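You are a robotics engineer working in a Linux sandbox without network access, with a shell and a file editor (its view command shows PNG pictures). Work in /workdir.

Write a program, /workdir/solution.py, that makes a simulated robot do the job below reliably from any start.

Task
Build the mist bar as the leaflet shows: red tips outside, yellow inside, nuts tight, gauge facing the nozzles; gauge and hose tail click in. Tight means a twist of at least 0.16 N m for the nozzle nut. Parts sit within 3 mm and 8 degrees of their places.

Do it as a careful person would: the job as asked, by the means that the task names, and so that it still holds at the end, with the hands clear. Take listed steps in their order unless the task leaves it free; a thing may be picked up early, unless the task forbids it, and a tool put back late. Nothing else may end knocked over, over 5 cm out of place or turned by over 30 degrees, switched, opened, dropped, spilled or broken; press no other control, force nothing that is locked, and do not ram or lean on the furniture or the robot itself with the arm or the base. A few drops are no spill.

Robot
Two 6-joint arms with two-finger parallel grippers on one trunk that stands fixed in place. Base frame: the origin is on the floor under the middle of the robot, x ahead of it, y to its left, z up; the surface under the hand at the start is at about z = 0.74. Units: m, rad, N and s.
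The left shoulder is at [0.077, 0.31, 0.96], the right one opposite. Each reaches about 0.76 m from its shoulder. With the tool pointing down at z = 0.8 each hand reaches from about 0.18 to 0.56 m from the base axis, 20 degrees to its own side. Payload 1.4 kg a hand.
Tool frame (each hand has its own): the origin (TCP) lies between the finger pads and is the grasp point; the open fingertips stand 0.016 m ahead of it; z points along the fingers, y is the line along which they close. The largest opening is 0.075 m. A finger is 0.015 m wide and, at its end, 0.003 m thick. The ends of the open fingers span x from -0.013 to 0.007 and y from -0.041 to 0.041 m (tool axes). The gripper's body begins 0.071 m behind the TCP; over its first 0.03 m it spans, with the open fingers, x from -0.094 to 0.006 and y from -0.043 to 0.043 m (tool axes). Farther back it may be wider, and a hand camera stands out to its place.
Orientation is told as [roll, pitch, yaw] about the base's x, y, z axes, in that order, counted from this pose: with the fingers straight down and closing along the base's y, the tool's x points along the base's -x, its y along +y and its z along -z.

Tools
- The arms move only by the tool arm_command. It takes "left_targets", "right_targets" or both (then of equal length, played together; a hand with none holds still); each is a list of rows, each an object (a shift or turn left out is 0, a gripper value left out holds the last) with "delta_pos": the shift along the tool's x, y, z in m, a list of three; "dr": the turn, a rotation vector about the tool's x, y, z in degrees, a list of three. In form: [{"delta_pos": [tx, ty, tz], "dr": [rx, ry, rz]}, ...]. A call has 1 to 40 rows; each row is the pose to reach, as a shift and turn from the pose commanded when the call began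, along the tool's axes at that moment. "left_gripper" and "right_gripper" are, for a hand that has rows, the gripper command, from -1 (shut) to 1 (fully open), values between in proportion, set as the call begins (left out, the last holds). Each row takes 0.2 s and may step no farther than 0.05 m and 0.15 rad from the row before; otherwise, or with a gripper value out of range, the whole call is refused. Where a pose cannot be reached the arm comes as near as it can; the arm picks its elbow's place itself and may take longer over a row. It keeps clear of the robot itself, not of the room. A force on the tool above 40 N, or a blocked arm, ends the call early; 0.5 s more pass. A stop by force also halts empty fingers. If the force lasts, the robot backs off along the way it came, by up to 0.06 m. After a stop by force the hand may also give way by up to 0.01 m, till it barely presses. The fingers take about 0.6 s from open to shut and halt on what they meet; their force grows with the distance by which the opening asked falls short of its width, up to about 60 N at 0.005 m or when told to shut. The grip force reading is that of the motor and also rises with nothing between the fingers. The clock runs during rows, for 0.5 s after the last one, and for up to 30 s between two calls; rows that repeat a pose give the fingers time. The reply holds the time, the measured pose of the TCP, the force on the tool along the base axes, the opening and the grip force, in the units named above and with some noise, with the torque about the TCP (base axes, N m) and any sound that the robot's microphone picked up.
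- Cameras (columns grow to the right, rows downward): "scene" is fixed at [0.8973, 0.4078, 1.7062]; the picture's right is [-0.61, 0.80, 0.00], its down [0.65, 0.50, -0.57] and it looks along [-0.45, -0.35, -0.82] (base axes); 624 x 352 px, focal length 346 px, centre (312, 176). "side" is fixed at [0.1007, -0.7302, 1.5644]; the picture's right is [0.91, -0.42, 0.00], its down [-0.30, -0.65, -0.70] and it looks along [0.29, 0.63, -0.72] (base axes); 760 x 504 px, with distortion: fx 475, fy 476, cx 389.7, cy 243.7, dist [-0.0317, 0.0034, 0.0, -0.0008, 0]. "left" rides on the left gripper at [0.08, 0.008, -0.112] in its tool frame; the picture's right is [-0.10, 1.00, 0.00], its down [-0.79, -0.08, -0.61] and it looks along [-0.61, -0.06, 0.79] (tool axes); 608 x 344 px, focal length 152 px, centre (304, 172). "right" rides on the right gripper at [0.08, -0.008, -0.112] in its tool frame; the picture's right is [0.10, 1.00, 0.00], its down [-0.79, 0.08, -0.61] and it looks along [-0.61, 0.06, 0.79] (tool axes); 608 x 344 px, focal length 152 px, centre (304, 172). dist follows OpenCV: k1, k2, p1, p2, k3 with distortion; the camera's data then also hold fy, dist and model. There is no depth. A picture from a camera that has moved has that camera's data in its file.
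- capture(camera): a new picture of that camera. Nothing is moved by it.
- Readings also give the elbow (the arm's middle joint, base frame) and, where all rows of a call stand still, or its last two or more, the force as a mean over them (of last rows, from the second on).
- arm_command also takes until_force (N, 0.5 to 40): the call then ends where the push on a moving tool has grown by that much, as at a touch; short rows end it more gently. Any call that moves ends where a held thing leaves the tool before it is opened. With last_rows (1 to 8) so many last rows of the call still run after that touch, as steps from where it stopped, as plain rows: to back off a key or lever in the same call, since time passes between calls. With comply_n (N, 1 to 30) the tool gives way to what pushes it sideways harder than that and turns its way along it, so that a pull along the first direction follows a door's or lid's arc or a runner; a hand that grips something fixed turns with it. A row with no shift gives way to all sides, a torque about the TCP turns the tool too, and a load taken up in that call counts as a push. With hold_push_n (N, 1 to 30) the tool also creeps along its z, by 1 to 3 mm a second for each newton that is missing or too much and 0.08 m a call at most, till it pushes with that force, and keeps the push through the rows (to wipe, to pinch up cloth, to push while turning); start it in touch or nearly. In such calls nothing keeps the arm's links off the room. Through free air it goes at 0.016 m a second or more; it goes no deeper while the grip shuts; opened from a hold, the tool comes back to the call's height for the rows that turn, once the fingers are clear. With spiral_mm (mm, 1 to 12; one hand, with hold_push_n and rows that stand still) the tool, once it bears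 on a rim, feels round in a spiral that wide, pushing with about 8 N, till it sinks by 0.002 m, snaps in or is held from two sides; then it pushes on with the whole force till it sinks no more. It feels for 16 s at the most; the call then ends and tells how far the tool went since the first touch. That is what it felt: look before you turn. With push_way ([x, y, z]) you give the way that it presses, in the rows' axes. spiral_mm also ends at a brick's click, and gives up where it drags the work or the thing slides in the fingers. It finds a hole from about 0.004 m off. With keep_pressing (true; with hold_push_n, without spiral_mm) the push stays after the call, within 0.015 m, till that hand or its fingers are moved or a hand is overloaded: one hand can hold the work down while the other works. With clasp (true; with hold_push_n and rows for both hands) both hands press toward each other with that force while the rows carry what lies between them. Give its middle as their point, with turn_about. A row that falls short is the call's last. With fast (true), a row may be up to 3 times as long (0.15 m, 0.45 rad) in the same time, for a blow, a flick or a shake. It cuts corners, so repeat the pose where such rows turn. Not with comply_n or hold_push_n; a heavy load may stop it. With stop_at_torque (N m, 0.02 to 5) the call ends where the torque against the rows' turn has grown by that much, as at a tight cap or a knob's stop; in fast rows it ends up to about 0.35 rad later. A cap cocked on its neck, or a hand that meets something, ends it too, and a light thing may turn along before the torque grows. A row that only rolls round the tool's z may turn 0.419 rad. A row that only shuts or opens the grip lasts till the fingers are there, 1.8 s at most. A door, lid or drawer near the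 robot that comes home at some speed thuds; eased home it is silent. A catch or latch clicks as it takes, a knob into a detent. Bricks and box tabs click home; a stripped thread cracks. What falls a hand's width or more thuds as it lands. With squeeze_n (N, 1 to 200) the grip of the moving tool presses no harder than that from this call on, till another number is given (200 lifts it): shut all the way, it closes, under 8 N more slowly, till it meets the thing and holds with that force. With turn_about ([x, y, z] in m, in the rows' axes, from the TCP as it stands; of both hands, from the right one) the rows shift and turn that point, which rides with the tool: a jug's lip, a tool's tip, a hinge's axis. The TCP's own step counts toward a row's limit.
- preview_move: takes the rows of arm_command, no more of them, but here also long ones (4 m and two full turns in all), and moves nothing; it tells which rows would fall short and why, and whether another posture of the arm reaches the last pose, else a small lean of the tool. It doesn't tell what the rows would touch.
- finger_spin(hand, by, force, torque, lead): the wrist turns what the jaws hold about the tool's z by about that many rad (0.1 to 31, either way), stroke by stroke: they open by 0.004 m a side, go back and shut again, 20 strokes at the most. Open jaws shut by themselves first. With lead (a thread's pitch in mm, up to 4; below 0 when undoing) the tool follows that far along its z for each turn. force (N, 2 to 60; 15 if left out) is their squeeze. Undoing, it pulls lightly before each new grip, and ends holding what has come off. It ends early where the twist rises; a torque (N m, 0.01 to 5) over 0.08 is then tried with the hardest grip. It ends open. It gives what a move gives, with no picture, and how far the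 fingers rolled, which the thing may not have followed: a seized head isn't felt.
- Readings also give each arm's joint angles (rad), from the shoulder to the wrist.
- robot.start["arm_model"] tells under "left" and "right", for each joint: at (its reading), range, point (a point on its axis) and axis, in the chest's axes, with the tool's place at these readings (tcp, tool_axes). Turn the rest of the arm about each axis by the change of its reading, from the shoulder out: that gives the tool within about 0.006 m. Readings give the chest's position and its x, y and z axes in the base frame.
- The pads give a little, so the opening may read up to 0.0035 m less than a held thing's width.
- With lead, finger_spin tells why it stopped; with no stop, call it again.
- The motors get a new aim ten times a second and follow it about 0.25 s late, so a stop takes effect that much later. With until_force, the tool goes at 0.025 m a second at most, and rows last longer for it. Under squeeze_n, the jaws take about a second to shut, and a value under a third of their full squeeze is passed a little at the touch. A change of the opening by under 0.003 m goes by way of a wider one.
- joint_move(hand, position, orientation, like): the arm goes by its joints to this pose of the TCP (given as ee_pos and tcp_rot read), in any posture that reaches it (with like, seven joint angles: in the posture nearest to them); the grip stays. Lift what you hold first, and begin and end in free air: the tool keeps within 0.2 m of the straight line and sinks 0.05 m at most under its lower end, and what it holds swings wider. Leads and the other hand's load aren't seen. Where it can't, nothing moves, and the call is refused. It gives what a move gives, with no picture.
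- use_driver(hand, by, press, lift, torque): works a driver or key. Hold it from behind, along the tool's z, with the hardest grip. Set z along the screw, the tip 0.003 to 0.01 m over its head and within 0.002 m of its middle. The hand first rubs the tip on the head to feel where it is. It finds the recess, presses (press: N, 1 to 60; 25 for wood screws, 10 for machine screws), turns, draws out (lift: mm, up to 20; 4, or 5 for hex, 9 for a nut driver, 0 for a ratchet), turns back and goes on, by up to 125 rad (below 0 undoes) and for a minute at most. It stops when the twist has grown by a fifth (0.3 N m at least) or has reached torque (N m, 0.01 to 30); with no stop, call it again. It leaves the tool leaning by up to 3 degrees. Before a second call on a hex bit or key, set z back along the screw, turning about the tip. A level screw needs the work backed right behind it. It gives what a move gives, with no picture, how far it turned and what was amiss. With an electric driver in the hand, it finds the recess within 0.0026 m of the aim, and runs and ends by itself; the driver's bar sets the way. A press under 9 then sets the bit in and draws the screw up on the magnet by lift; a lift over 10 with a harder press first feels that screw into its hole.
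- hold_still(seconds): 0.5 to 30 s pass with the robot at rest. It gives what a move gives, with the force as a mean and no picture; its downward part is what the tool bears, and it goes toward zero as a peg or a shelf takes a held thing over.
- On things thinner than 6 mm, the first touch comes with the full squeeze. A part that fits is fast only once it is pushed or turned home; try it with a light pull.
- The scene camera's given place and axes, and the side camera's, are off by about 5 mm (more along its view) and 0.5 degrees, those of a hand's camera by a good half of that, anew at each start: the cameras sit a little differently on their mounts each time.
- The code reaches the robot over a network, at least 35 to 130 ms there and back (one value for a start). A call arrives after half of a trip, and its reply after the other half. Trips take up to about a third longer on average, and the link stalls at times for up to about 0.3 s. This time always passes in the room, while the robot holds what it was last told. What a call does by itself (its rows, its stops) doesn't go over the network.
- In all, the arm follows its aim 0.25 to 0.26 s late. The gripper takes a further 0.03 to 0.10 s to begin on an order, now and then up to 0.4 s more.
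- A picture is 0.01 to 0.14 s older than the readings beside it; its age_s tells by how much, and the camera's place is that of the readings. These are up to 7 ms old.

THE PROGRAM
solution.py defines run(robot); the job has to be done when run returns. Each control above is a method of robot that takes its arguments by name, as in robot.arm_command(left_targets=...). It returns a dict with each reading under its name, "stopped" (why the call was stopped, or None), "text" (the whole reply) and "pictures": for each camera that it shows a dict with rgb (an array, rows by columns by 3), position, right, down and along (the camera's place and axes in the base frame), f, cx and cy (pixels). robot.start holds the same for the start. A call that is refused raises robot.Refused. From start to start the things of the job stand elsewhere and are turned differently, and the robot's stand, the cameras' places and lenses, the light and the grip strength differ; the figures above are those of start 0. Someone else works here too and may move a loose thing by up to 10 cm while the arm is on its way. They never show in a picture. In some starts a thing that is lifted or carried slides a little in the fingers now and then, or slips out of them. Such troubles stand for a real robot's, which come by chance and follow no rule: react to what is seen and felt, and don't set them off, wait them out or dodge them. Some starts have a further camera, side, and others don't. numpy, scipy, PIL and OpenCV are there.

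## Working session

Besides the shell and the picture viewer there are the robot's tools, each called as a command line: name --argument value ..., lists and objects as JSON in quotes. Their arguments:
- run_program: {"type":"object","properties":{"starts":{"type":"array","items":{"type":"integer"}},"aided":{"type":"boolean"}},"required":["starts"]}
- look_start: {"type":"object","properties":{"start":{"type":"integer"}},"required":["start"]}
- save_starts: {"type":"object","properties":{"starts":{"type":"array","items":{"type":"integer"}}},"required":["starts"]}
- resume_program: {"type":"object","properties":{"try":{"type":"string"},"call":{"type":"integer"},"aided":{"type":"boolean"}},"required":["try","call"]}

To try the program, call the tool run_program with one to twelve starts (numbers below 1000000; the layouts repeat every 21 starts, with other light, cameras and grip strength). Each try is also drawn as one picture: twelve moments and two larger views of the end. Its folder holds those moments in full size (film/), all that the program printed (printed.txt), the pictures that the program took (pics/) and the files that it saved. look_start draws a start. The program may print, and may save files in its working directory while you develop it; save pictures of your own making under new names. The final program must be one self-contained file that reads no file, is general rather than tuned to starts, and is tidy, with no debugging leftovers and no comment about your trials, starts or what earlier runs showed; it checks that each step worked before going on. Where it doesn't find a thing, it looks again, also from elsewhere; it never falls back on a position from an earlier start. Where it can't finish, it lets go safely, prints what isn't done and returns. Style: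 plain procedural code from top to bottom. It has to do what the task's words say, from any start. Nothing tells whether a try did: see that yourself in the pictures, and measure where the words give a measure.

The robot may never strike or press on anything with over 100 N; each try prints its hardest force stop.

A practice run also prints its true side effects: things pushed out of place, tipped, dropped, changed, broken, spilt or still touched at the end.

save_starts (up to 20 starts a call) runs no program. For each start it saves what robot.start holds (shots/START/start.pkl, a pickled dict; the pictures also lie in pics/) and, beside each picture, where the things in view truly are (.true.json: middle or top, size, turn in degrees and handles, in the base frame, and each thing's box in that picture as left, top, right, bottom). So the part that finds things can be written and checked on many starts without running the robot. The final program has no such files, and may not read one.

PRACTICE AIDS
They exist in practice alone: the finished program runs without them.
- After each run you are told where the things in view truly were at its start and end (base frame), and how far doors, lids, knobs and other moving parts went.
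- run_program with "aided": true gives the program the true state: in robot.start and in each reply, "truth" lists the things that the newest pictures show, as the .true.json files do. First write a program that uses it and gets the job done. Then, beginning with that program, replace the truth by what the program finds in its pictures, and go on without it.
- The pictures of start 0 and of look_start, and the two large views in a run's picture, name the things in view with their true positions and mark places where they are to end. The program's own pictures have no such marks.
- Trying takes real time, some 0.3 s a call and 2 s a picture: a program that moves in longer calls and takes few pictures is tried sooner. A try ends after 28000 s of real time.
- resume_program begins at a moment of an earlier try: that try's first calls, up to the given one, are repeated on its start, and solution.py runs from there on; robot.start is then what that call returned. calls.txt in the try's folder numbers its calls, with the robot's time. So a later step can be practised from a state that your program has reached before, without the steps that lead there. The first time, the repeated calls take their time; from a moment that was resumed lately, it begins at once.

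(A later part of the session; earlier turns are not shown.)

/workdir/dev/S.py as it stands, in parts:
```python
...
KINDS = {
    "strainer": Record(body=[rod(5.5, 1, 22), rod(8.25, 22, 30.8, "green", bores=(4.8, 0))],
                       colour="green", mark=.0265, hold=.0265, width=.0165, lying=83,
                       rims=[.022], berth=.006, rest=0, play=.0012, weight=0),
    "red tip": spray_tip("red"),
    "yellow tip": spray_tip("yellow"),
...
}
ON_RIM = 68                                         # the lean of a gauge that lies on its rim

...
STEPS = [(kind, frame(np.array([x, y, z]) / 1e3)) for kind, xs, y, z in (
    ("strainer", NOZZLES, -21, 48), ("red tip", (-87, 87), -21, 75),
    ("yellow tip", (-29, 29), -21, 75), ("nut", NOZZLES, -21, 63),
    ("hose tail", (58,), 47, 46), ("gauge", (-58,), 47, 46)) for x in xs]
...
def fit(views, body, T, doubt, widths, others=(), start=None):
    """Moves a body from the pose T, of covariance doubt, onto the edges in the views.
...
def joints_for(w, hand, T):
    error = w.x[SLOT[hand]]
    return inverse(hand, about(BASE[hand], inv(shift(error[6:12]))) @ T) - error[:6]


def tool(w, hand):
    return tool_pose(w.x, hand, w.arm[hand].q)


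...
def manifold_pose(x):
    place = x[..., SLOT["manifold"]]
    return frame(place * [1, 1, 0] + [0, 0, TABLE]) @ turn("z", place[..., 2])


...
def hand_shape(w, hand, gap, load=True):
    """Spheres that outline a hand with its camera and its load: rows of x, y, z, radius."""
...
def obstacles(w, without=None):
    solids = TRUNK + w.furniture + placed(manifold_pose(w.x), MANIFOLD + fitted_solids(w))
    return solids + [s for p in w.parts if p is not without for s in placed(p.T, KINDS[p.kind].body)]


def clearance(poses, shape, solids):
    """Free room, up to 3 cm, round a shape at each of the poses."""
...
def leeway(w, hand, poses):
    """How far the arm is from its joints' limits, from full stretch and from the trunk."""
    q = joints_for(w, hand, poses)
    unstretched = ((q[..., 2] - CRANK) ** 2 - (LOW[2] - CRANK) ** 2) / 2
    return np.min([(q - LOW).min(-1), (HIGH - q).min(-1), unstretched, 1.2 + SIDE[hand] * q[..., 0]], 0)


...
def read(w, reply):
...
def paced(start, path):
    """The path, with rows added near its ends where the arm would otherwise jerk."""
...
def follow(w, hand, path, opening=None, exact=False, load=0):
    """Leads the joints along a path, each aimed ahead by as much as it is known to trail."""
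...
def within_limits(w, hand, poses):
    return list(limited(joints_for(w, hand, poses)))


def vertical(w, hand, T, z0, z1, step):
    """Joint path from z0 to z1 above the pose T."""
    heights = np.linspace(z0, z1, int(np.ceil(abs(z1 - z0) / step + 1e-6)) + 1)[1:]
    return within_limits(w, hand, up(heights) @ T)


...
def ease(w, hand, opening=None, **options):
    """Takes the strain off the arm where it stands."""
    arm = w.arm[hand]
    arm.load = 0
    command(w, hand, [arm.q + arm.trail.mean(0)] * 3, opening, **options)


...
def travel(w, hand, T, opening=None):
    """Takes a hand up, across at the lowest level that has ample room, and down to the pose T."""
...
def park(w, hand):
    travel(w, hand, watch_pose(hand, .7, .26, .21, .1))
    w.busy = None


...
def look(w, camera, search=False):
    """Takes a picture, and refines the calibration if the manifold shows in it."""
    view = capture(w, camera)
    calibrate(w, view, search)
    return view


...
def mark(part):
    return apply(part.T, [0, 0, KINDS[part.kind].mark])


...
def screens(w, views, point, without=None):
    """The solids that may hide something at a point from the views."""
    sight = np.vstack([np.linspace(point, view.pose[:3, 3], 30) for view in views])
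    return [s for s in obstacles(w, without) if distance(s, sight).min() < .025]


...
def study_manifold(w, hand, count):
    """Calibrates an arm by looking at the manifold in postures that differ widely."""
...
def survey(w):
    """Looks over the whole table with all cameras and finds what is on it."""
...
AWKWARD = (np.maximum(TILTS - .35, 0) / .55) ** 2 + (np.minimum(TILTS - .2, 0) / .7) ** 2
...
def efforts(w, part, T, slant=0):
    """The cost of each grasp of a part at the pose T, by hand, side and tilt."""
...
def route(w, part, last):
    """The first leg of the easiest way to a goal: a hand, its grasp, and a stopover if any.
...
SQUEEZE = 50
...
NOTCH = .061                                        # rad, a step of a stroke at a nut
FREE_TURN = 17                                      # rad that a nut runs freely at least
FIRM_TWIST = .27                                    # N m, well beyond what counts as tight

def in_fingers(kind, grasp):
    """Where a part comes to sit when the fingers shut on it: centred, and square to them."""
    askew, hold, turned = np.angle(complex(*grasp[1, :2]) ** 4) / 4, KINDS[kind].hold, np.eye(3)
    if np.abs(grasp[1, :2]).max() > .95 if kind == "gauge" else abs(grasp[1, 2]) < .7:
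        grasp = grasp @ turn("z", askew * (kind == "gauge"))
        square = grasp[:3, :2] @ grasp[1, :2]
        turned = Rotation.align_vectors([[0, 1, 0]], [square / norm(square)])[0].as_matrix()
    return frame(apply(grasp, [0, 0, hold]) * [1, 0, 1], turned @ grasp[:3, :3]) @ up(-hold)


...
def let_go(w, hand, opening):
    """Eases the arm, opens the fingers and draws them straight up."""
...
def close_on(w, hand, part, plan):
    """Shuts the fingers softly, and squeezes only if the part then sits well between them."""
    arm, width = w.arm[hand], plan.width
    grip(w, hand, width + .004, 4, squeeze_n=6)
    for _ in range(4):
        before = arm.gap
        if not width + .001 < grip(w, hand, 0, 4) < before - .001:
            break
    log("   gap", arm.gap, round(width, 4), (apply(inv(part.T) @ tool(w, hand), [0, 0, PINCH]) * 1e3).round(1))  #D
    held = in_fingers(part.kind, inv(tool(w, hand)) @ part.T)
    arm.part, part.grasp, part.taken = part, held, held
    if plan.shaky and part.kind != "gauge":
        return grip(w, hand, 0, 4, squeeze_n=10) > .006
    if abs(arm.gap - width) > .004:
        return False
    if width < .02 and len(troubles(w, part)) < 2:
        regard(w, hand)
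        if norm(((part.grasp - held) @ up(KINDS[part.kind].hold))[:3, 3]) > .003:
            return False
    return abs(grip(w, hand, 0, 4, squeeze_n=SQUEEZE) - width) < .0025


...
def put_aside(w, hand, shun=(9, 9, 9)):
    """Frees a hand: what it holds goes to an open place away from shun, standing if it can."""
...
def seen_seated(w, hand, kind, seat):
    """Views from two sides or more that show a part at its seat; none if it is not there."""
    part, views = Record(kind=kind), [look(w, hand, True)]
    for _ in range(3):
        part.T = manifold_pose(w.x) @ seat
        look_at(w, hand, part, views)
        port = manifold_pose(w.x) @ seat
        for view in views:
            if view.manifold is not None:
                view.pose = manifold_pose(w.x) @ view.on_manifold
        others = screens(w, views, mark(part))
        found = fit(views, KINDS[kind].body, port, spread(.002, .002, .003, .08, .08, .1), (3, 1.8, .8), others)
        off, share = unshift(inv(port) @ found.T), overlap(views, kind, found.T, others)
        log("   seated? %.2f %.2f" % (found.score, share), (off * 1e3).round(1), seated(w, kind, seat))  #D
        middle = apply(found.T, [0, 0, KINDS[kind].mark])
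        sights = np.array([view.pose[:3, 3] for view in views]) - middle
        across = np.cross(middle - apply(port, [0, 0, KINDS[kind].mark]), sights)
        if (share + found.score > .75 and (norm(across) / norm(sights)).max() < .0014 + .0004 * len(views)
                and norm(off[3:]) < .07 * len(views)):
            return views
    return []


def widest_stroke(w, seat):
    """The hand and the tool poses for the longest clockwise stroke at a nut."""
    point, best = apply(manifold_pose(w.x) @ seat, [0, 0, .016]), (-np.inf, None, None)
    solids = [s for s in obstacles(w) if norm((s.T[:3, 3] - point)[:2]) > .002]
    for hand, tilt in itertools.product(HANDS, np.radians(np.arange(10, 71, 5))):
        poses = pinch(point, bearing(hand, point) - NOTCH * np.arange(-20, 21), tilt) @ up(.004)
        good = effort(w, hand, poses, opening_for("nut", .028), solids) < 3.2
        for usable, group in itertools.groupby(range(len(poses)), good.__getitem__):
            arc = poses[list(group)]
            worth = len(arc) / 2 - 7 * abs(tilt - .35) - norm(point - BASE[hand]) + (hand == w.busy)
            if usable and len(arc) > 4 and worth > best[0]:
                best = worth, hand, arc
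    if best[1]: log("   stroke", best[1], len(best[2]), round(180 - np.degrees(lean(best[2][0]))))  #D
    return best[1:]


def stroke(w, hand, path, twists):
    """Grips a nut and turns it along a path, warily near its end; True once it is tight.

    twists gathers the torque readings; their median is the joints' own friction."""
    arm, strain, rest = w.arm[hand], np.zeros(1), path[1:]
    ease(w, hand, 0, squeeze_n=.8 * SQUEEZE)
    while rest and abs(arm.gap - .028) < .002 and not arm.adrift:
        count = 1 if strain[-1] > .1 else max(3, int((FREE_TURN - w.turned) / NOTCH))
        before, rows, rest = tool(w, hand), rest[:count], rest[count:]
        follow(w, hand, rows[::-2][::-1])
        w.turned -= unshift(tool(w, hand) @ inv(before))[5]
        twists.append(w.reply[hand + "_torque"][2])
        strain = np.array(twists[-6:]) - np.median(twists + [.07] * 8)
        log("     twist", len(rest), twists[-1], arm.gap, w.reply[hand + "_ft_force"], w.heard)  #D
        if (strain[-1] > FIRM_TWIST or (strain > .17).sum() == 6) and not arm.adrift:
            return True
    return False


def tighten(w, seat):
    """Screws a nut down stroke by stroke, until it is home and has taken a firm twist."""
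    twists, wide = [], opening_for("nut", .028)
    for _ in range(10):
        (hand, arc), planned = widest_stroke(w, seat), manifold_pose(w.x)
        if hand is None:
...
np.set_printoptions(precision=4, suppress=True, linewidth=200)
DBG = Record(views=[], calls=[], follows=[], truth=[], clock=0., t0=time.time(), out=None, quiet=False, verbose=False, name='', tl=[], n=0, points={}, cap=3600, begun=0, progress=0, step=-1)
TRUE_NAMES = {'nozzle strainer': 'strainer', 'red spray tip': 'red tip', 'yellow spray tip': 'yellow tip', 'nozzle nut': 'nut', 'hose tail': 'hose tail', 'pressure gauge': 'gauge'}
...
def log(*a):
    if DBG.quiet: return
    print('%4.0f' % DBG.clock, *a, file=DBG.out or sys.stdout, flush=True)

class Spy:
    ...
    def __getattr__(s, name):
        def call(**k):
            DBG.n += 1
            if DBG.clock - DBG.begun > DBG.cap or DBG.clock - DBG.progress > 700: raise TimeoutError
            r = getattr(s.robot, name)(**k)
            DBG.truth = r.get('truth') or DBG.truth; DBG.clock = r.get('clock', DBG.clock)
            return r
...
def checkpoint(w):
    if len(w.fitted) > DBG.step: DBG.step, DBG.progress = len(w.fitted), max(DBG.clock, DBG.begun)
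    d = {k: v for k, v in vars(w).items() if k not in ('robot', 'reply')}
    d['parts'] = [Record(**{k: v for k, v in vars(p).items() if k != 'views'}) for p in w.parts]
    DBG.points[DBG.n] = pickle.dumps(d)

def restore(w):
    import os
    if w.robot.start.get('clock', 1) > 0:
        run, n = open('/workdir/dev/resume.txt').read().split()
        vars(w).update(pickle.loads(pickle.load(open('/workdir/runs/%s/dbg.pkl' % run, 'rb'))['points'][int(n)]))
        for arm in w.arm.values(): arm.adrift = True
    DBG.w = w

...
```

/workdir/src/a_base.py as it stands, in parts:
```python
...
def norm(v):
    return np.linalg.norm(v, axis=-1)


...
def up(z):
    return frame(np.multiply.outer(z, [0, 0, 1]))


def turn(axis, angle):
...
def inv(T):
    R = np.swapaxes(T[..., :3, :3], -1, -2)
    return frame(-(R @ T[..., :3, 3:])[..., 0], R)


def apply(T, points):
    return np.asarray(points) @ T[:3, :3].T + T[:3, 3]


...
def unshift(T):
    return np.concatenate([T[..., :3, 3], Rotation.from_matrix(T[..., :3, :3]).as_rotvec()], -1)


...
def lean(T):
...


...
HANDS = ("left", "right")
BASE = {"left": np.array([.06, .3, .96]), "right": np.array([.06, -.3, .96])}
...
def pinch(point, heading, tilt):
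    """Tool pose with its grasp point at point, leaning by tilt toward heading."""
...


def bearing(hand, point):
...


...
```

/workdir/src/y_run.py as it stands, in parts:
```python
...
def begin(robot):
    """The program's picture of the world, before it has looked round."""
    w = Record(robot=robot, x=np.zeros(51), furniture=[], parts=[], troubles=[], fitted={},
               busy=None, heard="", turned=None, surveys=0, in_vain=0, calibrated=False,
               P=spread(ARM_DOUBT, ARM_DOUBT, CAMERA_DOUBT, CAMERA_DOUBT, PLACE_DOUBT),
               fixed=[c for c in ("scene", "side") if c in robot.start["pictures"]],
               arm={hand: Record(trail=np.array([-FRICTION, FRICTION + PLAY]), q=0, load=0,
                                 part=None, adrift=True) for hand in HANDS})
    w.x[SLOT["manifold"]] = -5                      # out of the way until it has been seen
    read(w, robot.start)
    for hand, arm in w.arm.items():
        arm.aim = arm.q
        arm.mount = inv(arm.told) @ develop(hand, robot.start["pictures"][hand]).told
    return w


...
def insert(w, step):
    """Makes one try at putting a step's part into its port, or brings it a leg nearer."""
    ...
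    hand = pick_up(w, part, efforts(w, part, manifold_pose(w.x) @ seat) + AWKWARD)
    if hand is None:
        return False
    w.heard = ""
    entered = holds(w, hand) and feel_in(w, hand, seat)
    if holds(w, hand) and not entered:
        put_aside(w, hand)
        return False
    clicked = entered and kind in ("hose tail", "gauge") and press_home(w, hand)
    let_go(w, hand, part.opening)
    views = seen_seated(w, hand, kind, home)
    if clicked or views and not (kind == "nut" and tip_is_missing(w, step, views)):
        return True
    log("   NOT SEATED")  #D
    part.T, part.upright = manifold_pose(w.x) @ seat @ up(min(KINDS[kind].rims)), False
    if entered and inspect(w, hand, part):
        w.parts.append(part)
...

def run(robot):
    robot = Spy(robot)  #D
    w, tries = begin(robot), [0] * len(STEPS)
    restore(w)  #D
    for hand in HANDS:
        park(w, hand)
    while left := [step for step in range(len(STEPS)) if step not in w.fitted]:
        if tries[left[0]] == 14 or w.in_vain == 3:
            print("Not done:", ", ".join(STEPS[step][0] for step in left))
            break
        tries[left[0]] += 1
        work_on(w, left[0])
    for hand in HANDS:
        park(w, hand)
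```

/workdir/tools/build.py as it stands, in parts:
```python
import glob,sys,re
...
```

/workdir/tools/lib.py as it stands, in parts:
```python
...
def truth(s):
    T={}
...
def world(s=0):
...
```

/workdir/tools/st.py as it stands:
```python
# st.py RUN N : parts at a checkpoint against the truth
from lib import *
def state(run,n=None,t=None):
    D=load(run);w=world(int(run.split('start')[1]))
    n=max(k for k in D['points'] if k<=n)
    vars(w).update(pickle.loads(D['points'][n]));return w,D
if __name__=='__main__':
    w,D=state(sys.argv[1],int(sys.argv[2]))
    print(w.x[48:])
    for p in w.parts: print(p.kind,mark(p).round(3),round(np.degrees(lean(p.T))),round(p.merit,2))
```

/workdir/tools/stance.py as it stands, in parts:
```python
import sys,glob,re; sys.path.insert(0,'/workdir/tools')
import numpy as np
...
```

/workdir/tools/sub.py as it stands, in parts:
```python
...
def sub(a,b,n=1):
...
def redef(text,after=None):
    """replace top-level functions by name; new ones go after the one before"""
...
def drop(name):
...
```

```bash
cd /workdir; cat > /tmp/e.py <<'E'
import sys; sys.path.insert(0,'/workdir/tools')
from sub import *
redef('''def widest_stroke(w, seat):
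    """The hand and the tool poses for a long clockwise stroke at a nut, with room to spare."""
    point, best = apply(manifold_pose(w.x) @ seat, [0, 0, .016]), (-np.inf, None, None)
    solids = [s for s in obstacles(w) if norm((s.T[:3, 3] - point)[:2]) > .002]
    for hand, tilt in itertools.product(HANDS, np.radians(np.arange(10, 71, 2.5))):
        poses = pinch(point, bearing(hand, point) - NOTCH * np.arange(-20, 21), tilt) @ up(.004)
        slack = leeway(w, hand, up([[0], [.035]]) @ poses).min(0)
        room = clearance(poses, hand_shape(w, hand, NUT_OPENING), solids)
        for least_room, least_slack, risk in ((.007, .1, 0), (.005, .08, 2), (.003, .06, 5), (0, .02, 14)):
            good = (room > least_room) & (slack > least_slack)
            for usable, group in itertools.groupby(range(len(poses)), good.__getitem__):
                arc = poses[list(group)]
                worth = (8 * np.log(len(arc)) - risk - 4 * abs(tilt - .35)
                         - norm(point - BASE[hand]) + .5 * (hand == w.busy))
                if usable and len(arc) > 4 and worth > best[0]:
                    best = worth, hand, arc
                    DBG.risk = risk  #D
    if best[1]: log("   stroke", best[1], len(best[2]), round(180 - np.degrees(lean(best[2][0]))), "risk", DBG.risk)  #D
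    return best[1:]

def stroke(w, hand, path, nut):
    """Grips a nut and turns it along a path, warily near its end; True once it is tight.

    The median of the nut's torque readings so far is the joints' own friction."""
    arm, strain, rest = w.arm[hand], np.zeros(1), path[1:]
    ease(w, hand, 0, squeeze_n=.8 * SQUEEZE)
    while rest and grips_nut(arm):
        count = 1 if strain[-1] > .1 or nut.firm else max(3, int((FREE_TURN - nut.turned) / NOTCH))
        before, rows, rest = tool(w, hand), rest[:count], rest[count:]
        follow(w, hand, rows[::-2][::-1])
        nut.turned -= unshift(tool(w, hand) @ inv(before))[5]
        nut.twists.append(w.reply[hand + "_torque"][2])
        strain = np.array(nut.twists[-6:]) - np.median(nut.twists)
        log("     twist", len(rest), nut.twists[-1], arm.gap, w.reply[hand + "_ft_force"], w.heard)  #D
        if (strain[-1] > FIRM_TWIST or (strain > .17).all()) and grips_nut(arm):
            nut.twists += [IDLE_TWIST] * 6
            return True
    return False

def grips_nut(arm):
    return abs(arm.gap - KINDS["nut"].width) < .002 and not arm.adrift

def strokes(w, hand, arc, nut):
    """Comes down on a nut, makes some strokes along an arc and lets go; True if it got tight."""
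    way_in = vertical(w, hand, arc[0], .035, .003, .006)
    for _ in range(max(4, 100 // len(arc))):
        path = within_limits(w, hand, up(.003 - min(nut.turned, 19) * LEAD) @ arc)
        follow(w, hand, way_in + path[:1], exact=True)
        tight = stroke(w, hand, path, nut)
        log("   turned", round(np.degrees(nut.turned)), tight)  #D
        if tight or not grips_nut(w.arm[hand]):
            break
        ease(w, hand, NUT_OPENING)
        way_in = path[:0:-2]
    let_go(w, hand, NUT_OPENING)
    return tight

def tighten(w, step):
    """Screws a nut down till it has taken a firm twist in two grips running and is seen home."""
    nut, seat, unsure = w.loose[step], STEPS[step][1], 0
    for _ in range(12):
        (hand, arc), planned, before = widest_stroke(w, seat), manifold_pose(w.x), nut.turned
        if hand is None or unsure == 4:
            break
        travel(w, hand, up(.035) @ arc[0], NUT_OPENING)
        seen = look(w, hand, True).manifold is not None
        correction = manifold_pose(w.x) @ inv(planned)
        if not seen or norm((correction @ arc[0] - arc[0])[:3, 3]) > .005:
            unsure += 1
            study_manifold(w, hand, unsure)
            continue
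        firm = strokes(w, hand, correction @ arc, nut)
        if firm and nut.firm and nut.turned - before < 1 and seen_seated(w, hand, "nut", seat):
            w.fitted[step] = STEPS[step]
            del w.loose[step]
            return
        nut.firm = firm
        if not firm and nut.turned - before < .1:
            break
    survey(w)
    if not seen_seated(w, hand or "right", "nut", seat @ up(KINDS["nut"].rest / 2)):
        del w.fitted[step], w.loose[step]
''')
sub('''FIRM_TWIST = .27  ''','''LEAD = .00024                                       # m that a nut sinks for each rad
NUT_OPENING = .044                                  # m between the fingers as they go back round a nut
IDLE_TWIST = .07                                    # N m that the joints' friction shows, about
FIRM_TWIST = .27  ''',1)
sub('''        others = screens(w, views, mark(part))
        found = fit(views, KINDS[kind].body, port''','''        others = screens(w, views, mark(part))
        found = fit(views, KINDS[kind].body, port''',1)
sub('heard="", turned=None,','heard="", loose={},',1)
redef('''def put_in(w, step):
    """Makes one try at a step of the leaflet, and notes its part as fitted once that is checked."""
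    kind, seat = STEPS[step]
    if insert(w, step):
        w.fitted[step] = kind, seat @ up(KINDS[kind].rest)
        if kind == "nut":
            w.loose[step] = Record(turned=0, firm=False, twists=[IDLE_TWIST] * 8)

def to_do(w):
    """The jobs that are left, in order.  All nuts go on before any is turned, to shield the tips."""
    jobs = [(put_in, step) for step in range(len(STEPS)) if step not in w.fitted]
    early = sum(STEPS[step][0] not in CLICK_IN for _, step in jobs)
    return jobs[:early] + [(tighten, step) for step in w.loose] + jobs[early:]
''','insert')
drop('work_on')
sub('kind in ("hose tail", "gauge") and press_home','kind in CLICK_IN and press_home',1)
sub('''ON_RIM = 68 ''','''CLICK_IN = ("hose tail", "gauge")
ON_RIM = 68 ''',1)
s=open('/workdir/src/y_run.py').read()
s=s[:s.index('def run(robot):')]+'''def run(robot):
    robot = Spy(robot)  #D
    w, tried = begin(robot), []
    restore(w)  #D
    for hand in HANDS:
        park(w, hand)
    while (jobs := to_do(w)) and tried.count(jobs[0]) < 14 and w.in_vain < 3:
        tried.append(jobs[0])
        job, step = jobs[0]
        log("STEP", step, STEPS[step][0], job.__name__, "call", DBG.n); checkpoint(w)  #D
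        try:
            job(w, step)
        except (robot.Refused, np.linalg.LinAlgError, ValueError, cv2.error) as error:
            traceback.print_exc(file=sys.stdout)  #D
            print(f"A try at the {STEPS[step][0]} broke off: {error}")
            if w.busy and w.arm[w.busy].part:
                put_aside(w, w.busy)
            elif w.busy:
                let_go(w, w.busy, NUT_OPENING)
    for hand in HANDS:
        park(w, hand)
    for job, step in jobs:
        print("Not done:", job.__name__.replace("_", " "), STEPS[step][0])
'''
open('/workdir/src/y_run.py','w').write(s)
E
python /tmp/e.py; python tools/build.py; grep -n "fitted" src/*.py | cut -c1-150
```

```text
src/d_calib.py:52:    capped = [round(seat[0, 3] * 1e3) for kind, seat in w.fitted.values() if kind == "nut"]
src/d_calib.py:118:        found = fit([view], MANIFOLD, T, prior, (width, .6 * width, 1.2, .7), placed(T, fitted_solids(w)))
src/d_calib.py:119:        shown = true_colours(view, placed(found.T, MANIFOLD + fitted_solids(w)))
src/d_calib.py:170:def fitted_solids(w):
src/d_calib.py:172:    return [s for kind, seat in w.fitted.values() for s in placed(seat, KINDS[kind].body)]
src/e_move.py:27:    solids = TRUNK + w.furniture + placed(manifold_pose(w.x), MANIFOLD + fitted_solids(w))
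src/f_survey.py:187:    manifold, masked = placed(manifold_pose(w.x), MANIFOLD + fitted_solids(w)), []
src/g_plan.py:57:        calibrate(Record(x=w.x, P=w.P.copy(), fitted=w.fitted), view, True)
src/g_plan.py:62:    wanted = [kind for step, (kind, _) in enumerate(STEPS) if step not in w.fitted]
src/h_hand.py:373:            w.fitted[step] = STEPS[step]
src/h_hand.py:381:        del w.fitted[step], w.loose[step]
src/y_run.py:5:    w = Record(robot=robot, x=np.zeros(51), furniture=[], parts=[], troubles=[], fitted={},
src/y_run.py:22:    seats = sorted((s for s in range(len(STEPS)) if STEPS[s][0] == kind and s not in w.fitted),
src/y_run.py:111:    for earlier, (kind, seat) in list(w.fitted.items()):
src/y_run.py:117:                del w.fitted[earlier]
src/y_run.py:161:    """Makes one try at a step of the leaflet, and notes its part as fitted once that is checked."""
src/y_run.py:164:        w.fitted[step] = kind, seat @ up(KINDS[kind].rest)
src/y_run.py:171:    jobs = [(put_in, step) for step in range(len(STEPS)) if step not in w.fitted]
src/z_debug.py:42:    d.update(file=os.path.abspath('views/%d.png' % view.index), free=np.packbits(view.free > .5), bare=np.packbits(view.bare > .5), 
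src/z_debug.py:48:    if len(w.fitted) > DBG.step: DBG.step, DBG.progress = len(w.fitted), max(DBG.clock, DBG.begun)
src/z_debug.py:90:    print('fitted', len(DBG.w.fitted)); dump()
```

```bash
cd /workdir; cat > /tmp/e.py <<'E'
import sys; sys.path.insert(0,'/workdir/tools')
from sub import *
sub('''    if not seen_seated(w, hand or "right", "nut", seat @ up(KINDS["nut"].rest / 2)):
''','''    heights = np.linspace(KINDS["nut"].rest, 0, 3)
    if not any(seen_seated(w, hand or "right", "nut", seat @ up(height)) for height in heights):
''',1)
sub('''            break
        travel(w, hand, up(.035) @ arc[0], NUT_OPENING)''','''            break
        arc = arc[len(arc) // 4:] if nut.firm else arc
        travel(w, hand, up(.035) @ arc[0], NUT_OPENING)''',1)
sub('''    if len(w.fitted) > DBG.step: DBG.step, DBG.progress = len(w.fitted), max''','''    if 2 * len(w.fitted) - len(w.loose) > DBG.step: DBG.step, DBG.progress = 2 * len(w.fitted) - len(w.loose), max''',1)
sub('cap=3600','cap=4600',1)
sub("DBG.progress > 700","DBG.progress > 900",1)
sub("print('fitted', len(DBG.w.fitted))","print('fitted', len(DBG.w.fitted), 'loose', len(DBG.w.loose))",1)
E
python /tmp/e.py; python tools/build.py; cat > /tmp/t.py <<'E'
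import sys; sys.path.insert(0,'/workdir/tools')
from st import *
for run,call,kind in (('030_start56',913,'red tip'),('030_start44',1049,'gauge'),('030_start44',991,'gauge')):
    w,D=state(run,call)
    part=[p for p in w.parts if p.kind==kind][0]
    t=time.time(); seat=[s for k,s in STEPS if k==kind][-1]
    for flip in (0,np.pi):
        part.T=part.T@turn('z',flip)
        plan=route(w,part,efforts(w, part, manifold_pose(w.x) @ seat) + AWKWARD); print(time.time()-t,plan.hand,plan.width,plan.shaky, joints_for(w,plan.hand,part.T@plan.grasp))
        g=inv(plan.grasp); print(unshift(in_fingers(kind,g)@inv(g)))
E
python /tmp/t.py
```

```text
   0    ROUGH red tip left 4.1 -1.0 0.8 -0.004 0.02
1.5364069938659668 left 0.01974400404528298 True [-0.2643  1.0521  1.1923  0.506   0.7047  0.9557]
[ 0.     -0.0065  0.      0.      0.      0.    ]
   0    ROUGH red tip left 4.1 -1.0 0.8 -0.004 0.02
3.015869379043579 left 0.01974400404528298 True [-0.2643  1.0521  1.1923  0.506   0.7047  0.9557]
[ 0.     -0.0065  0.      0.      0.      0.    ]
   0    ROUGH gauge left 8.9 0.9 0.9 -0.004 0.049
   0    ROUGH gauge left 6.3 0.7 0.8 0.0 0.052
0.3104233741760254 left 0.05217683084398217 True [-0.0526  1.2341  0.8809  0.3615 -0.5203 -0.6439]
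[ 0.     -0.0012 -0.      0.      0.      0.    ]
   0    ROUGH gauge left 8.9 0.9 0.9 -0.004 0.049
   0    ROUGH gauge left 6.3 0.7 0.8 0.0 0.052
0.5796308517456055 left 0.05217683084398217 True [-0.0526  1.2341  0.8809  0.3615 -0.5203 -0.6439]
[ 0.     -0.0012 -0.      0.      0.      0.    ]
   0    route gauge left tilt 40 cost 3.0 4.6 slant 0.0 side 0 
0.12279343605041504 left 0.0216 False [-0.0081  1.1527  0.7424  1.3563 -0.6836 -1.8378]
[0. 0. 0. 0. 0. 0.]
   0    route gauge left tilt 35 cost 0.7 1.2 slant 0.0 side 1 
0.2454359531402588 left 0.049 False [ 0.1476  0.6084  1.7751  0.093  -0.0181 -0.0304]
[0. 0. 0. 0. 0. 0.]
```

```bash
cd /workdir; cat > /tmp/e.py <<'E'
import sys; sys.path.insert(0,'/workdir/tools')
from sub import *
sub('''    if np.abs(grasp[1, :2]).max() > .95 if kind == "gauge" else abs(grasp[1, 2]) < .7:''','''    if kind != "gauge" or np.abs(grasp[1, :2]).max() > .95:''',1)
sub('''    held = in_fingers(part.kind, inv(tool(w, hand)) @ part.T)
    arm.part, part.grasp, part.taken = part, held, held
    if plan.shaky and part.kind != "gauge":
''','''    held, rough = inv(tool(w, hand)) @ part.T, plan.shaky and part.kind != "gauge"
    held = held if rough else in_fingers(part.kind, held)
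    arm.part, part.grasp, part.taken = part, held, held
    if rough:
''',1)
E
python /tmp/e.py; python tools/build.py; python tools/build.py debug; python - <<'E'
import sys; sys.path.insert(0,'/workdir/tools')
from st import *
for s in (12,14,4):
    w=world(s); m=[t for t in truth(s) if 'manif' in t['name']][0]
    w.x[48:]=*m['centre'][:2],np.radians(m['yaw']); w.fitted={i:(k,T@up(KINDS[k].rest)) for i,(k,T) in enumerate(STEPS[:12])}
    t=time.time()
    for k,T in STEPS[8:12]: h,arc=widest_stroke(w,T); p=within_limits(w,h,arc); print(len(paced(p[-1],p[:0:-2]+p[:1])))
    print(time.time()-t)
print(to_do(w))
E
df -h /workdir | tail -1
```

```text
   0    stroke right 41 22 risk 0
25
   0    stroke right 25 32 risk 0
17
   0    stroke right 16 48 risk 0
12
   0    stroke right 7 52 risk 0
7
4.219550848007202
   0    stroke right 23 65 risk 0
20
   0    stroke right 9 50 risk 0
9
   0    stroke right 10 65 risk 0
9
   0    stroke left 29 52 risk 0
23
2.802290678024292
   0    stroke left 27 35 risk 0
19
   0    stroke left 25 38 risk 2
19
   0    stroke right 27 32 risk 0
20
   0    stroke right 37 32 risk 0
25
3.1956467628479004
[(<function put_in at 0x7fb29ce64b80>, 12), (<function put_in at 0x7fb29ce64b80>, 13)]
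/dev/vda        252G   12G   70G  15% /
```

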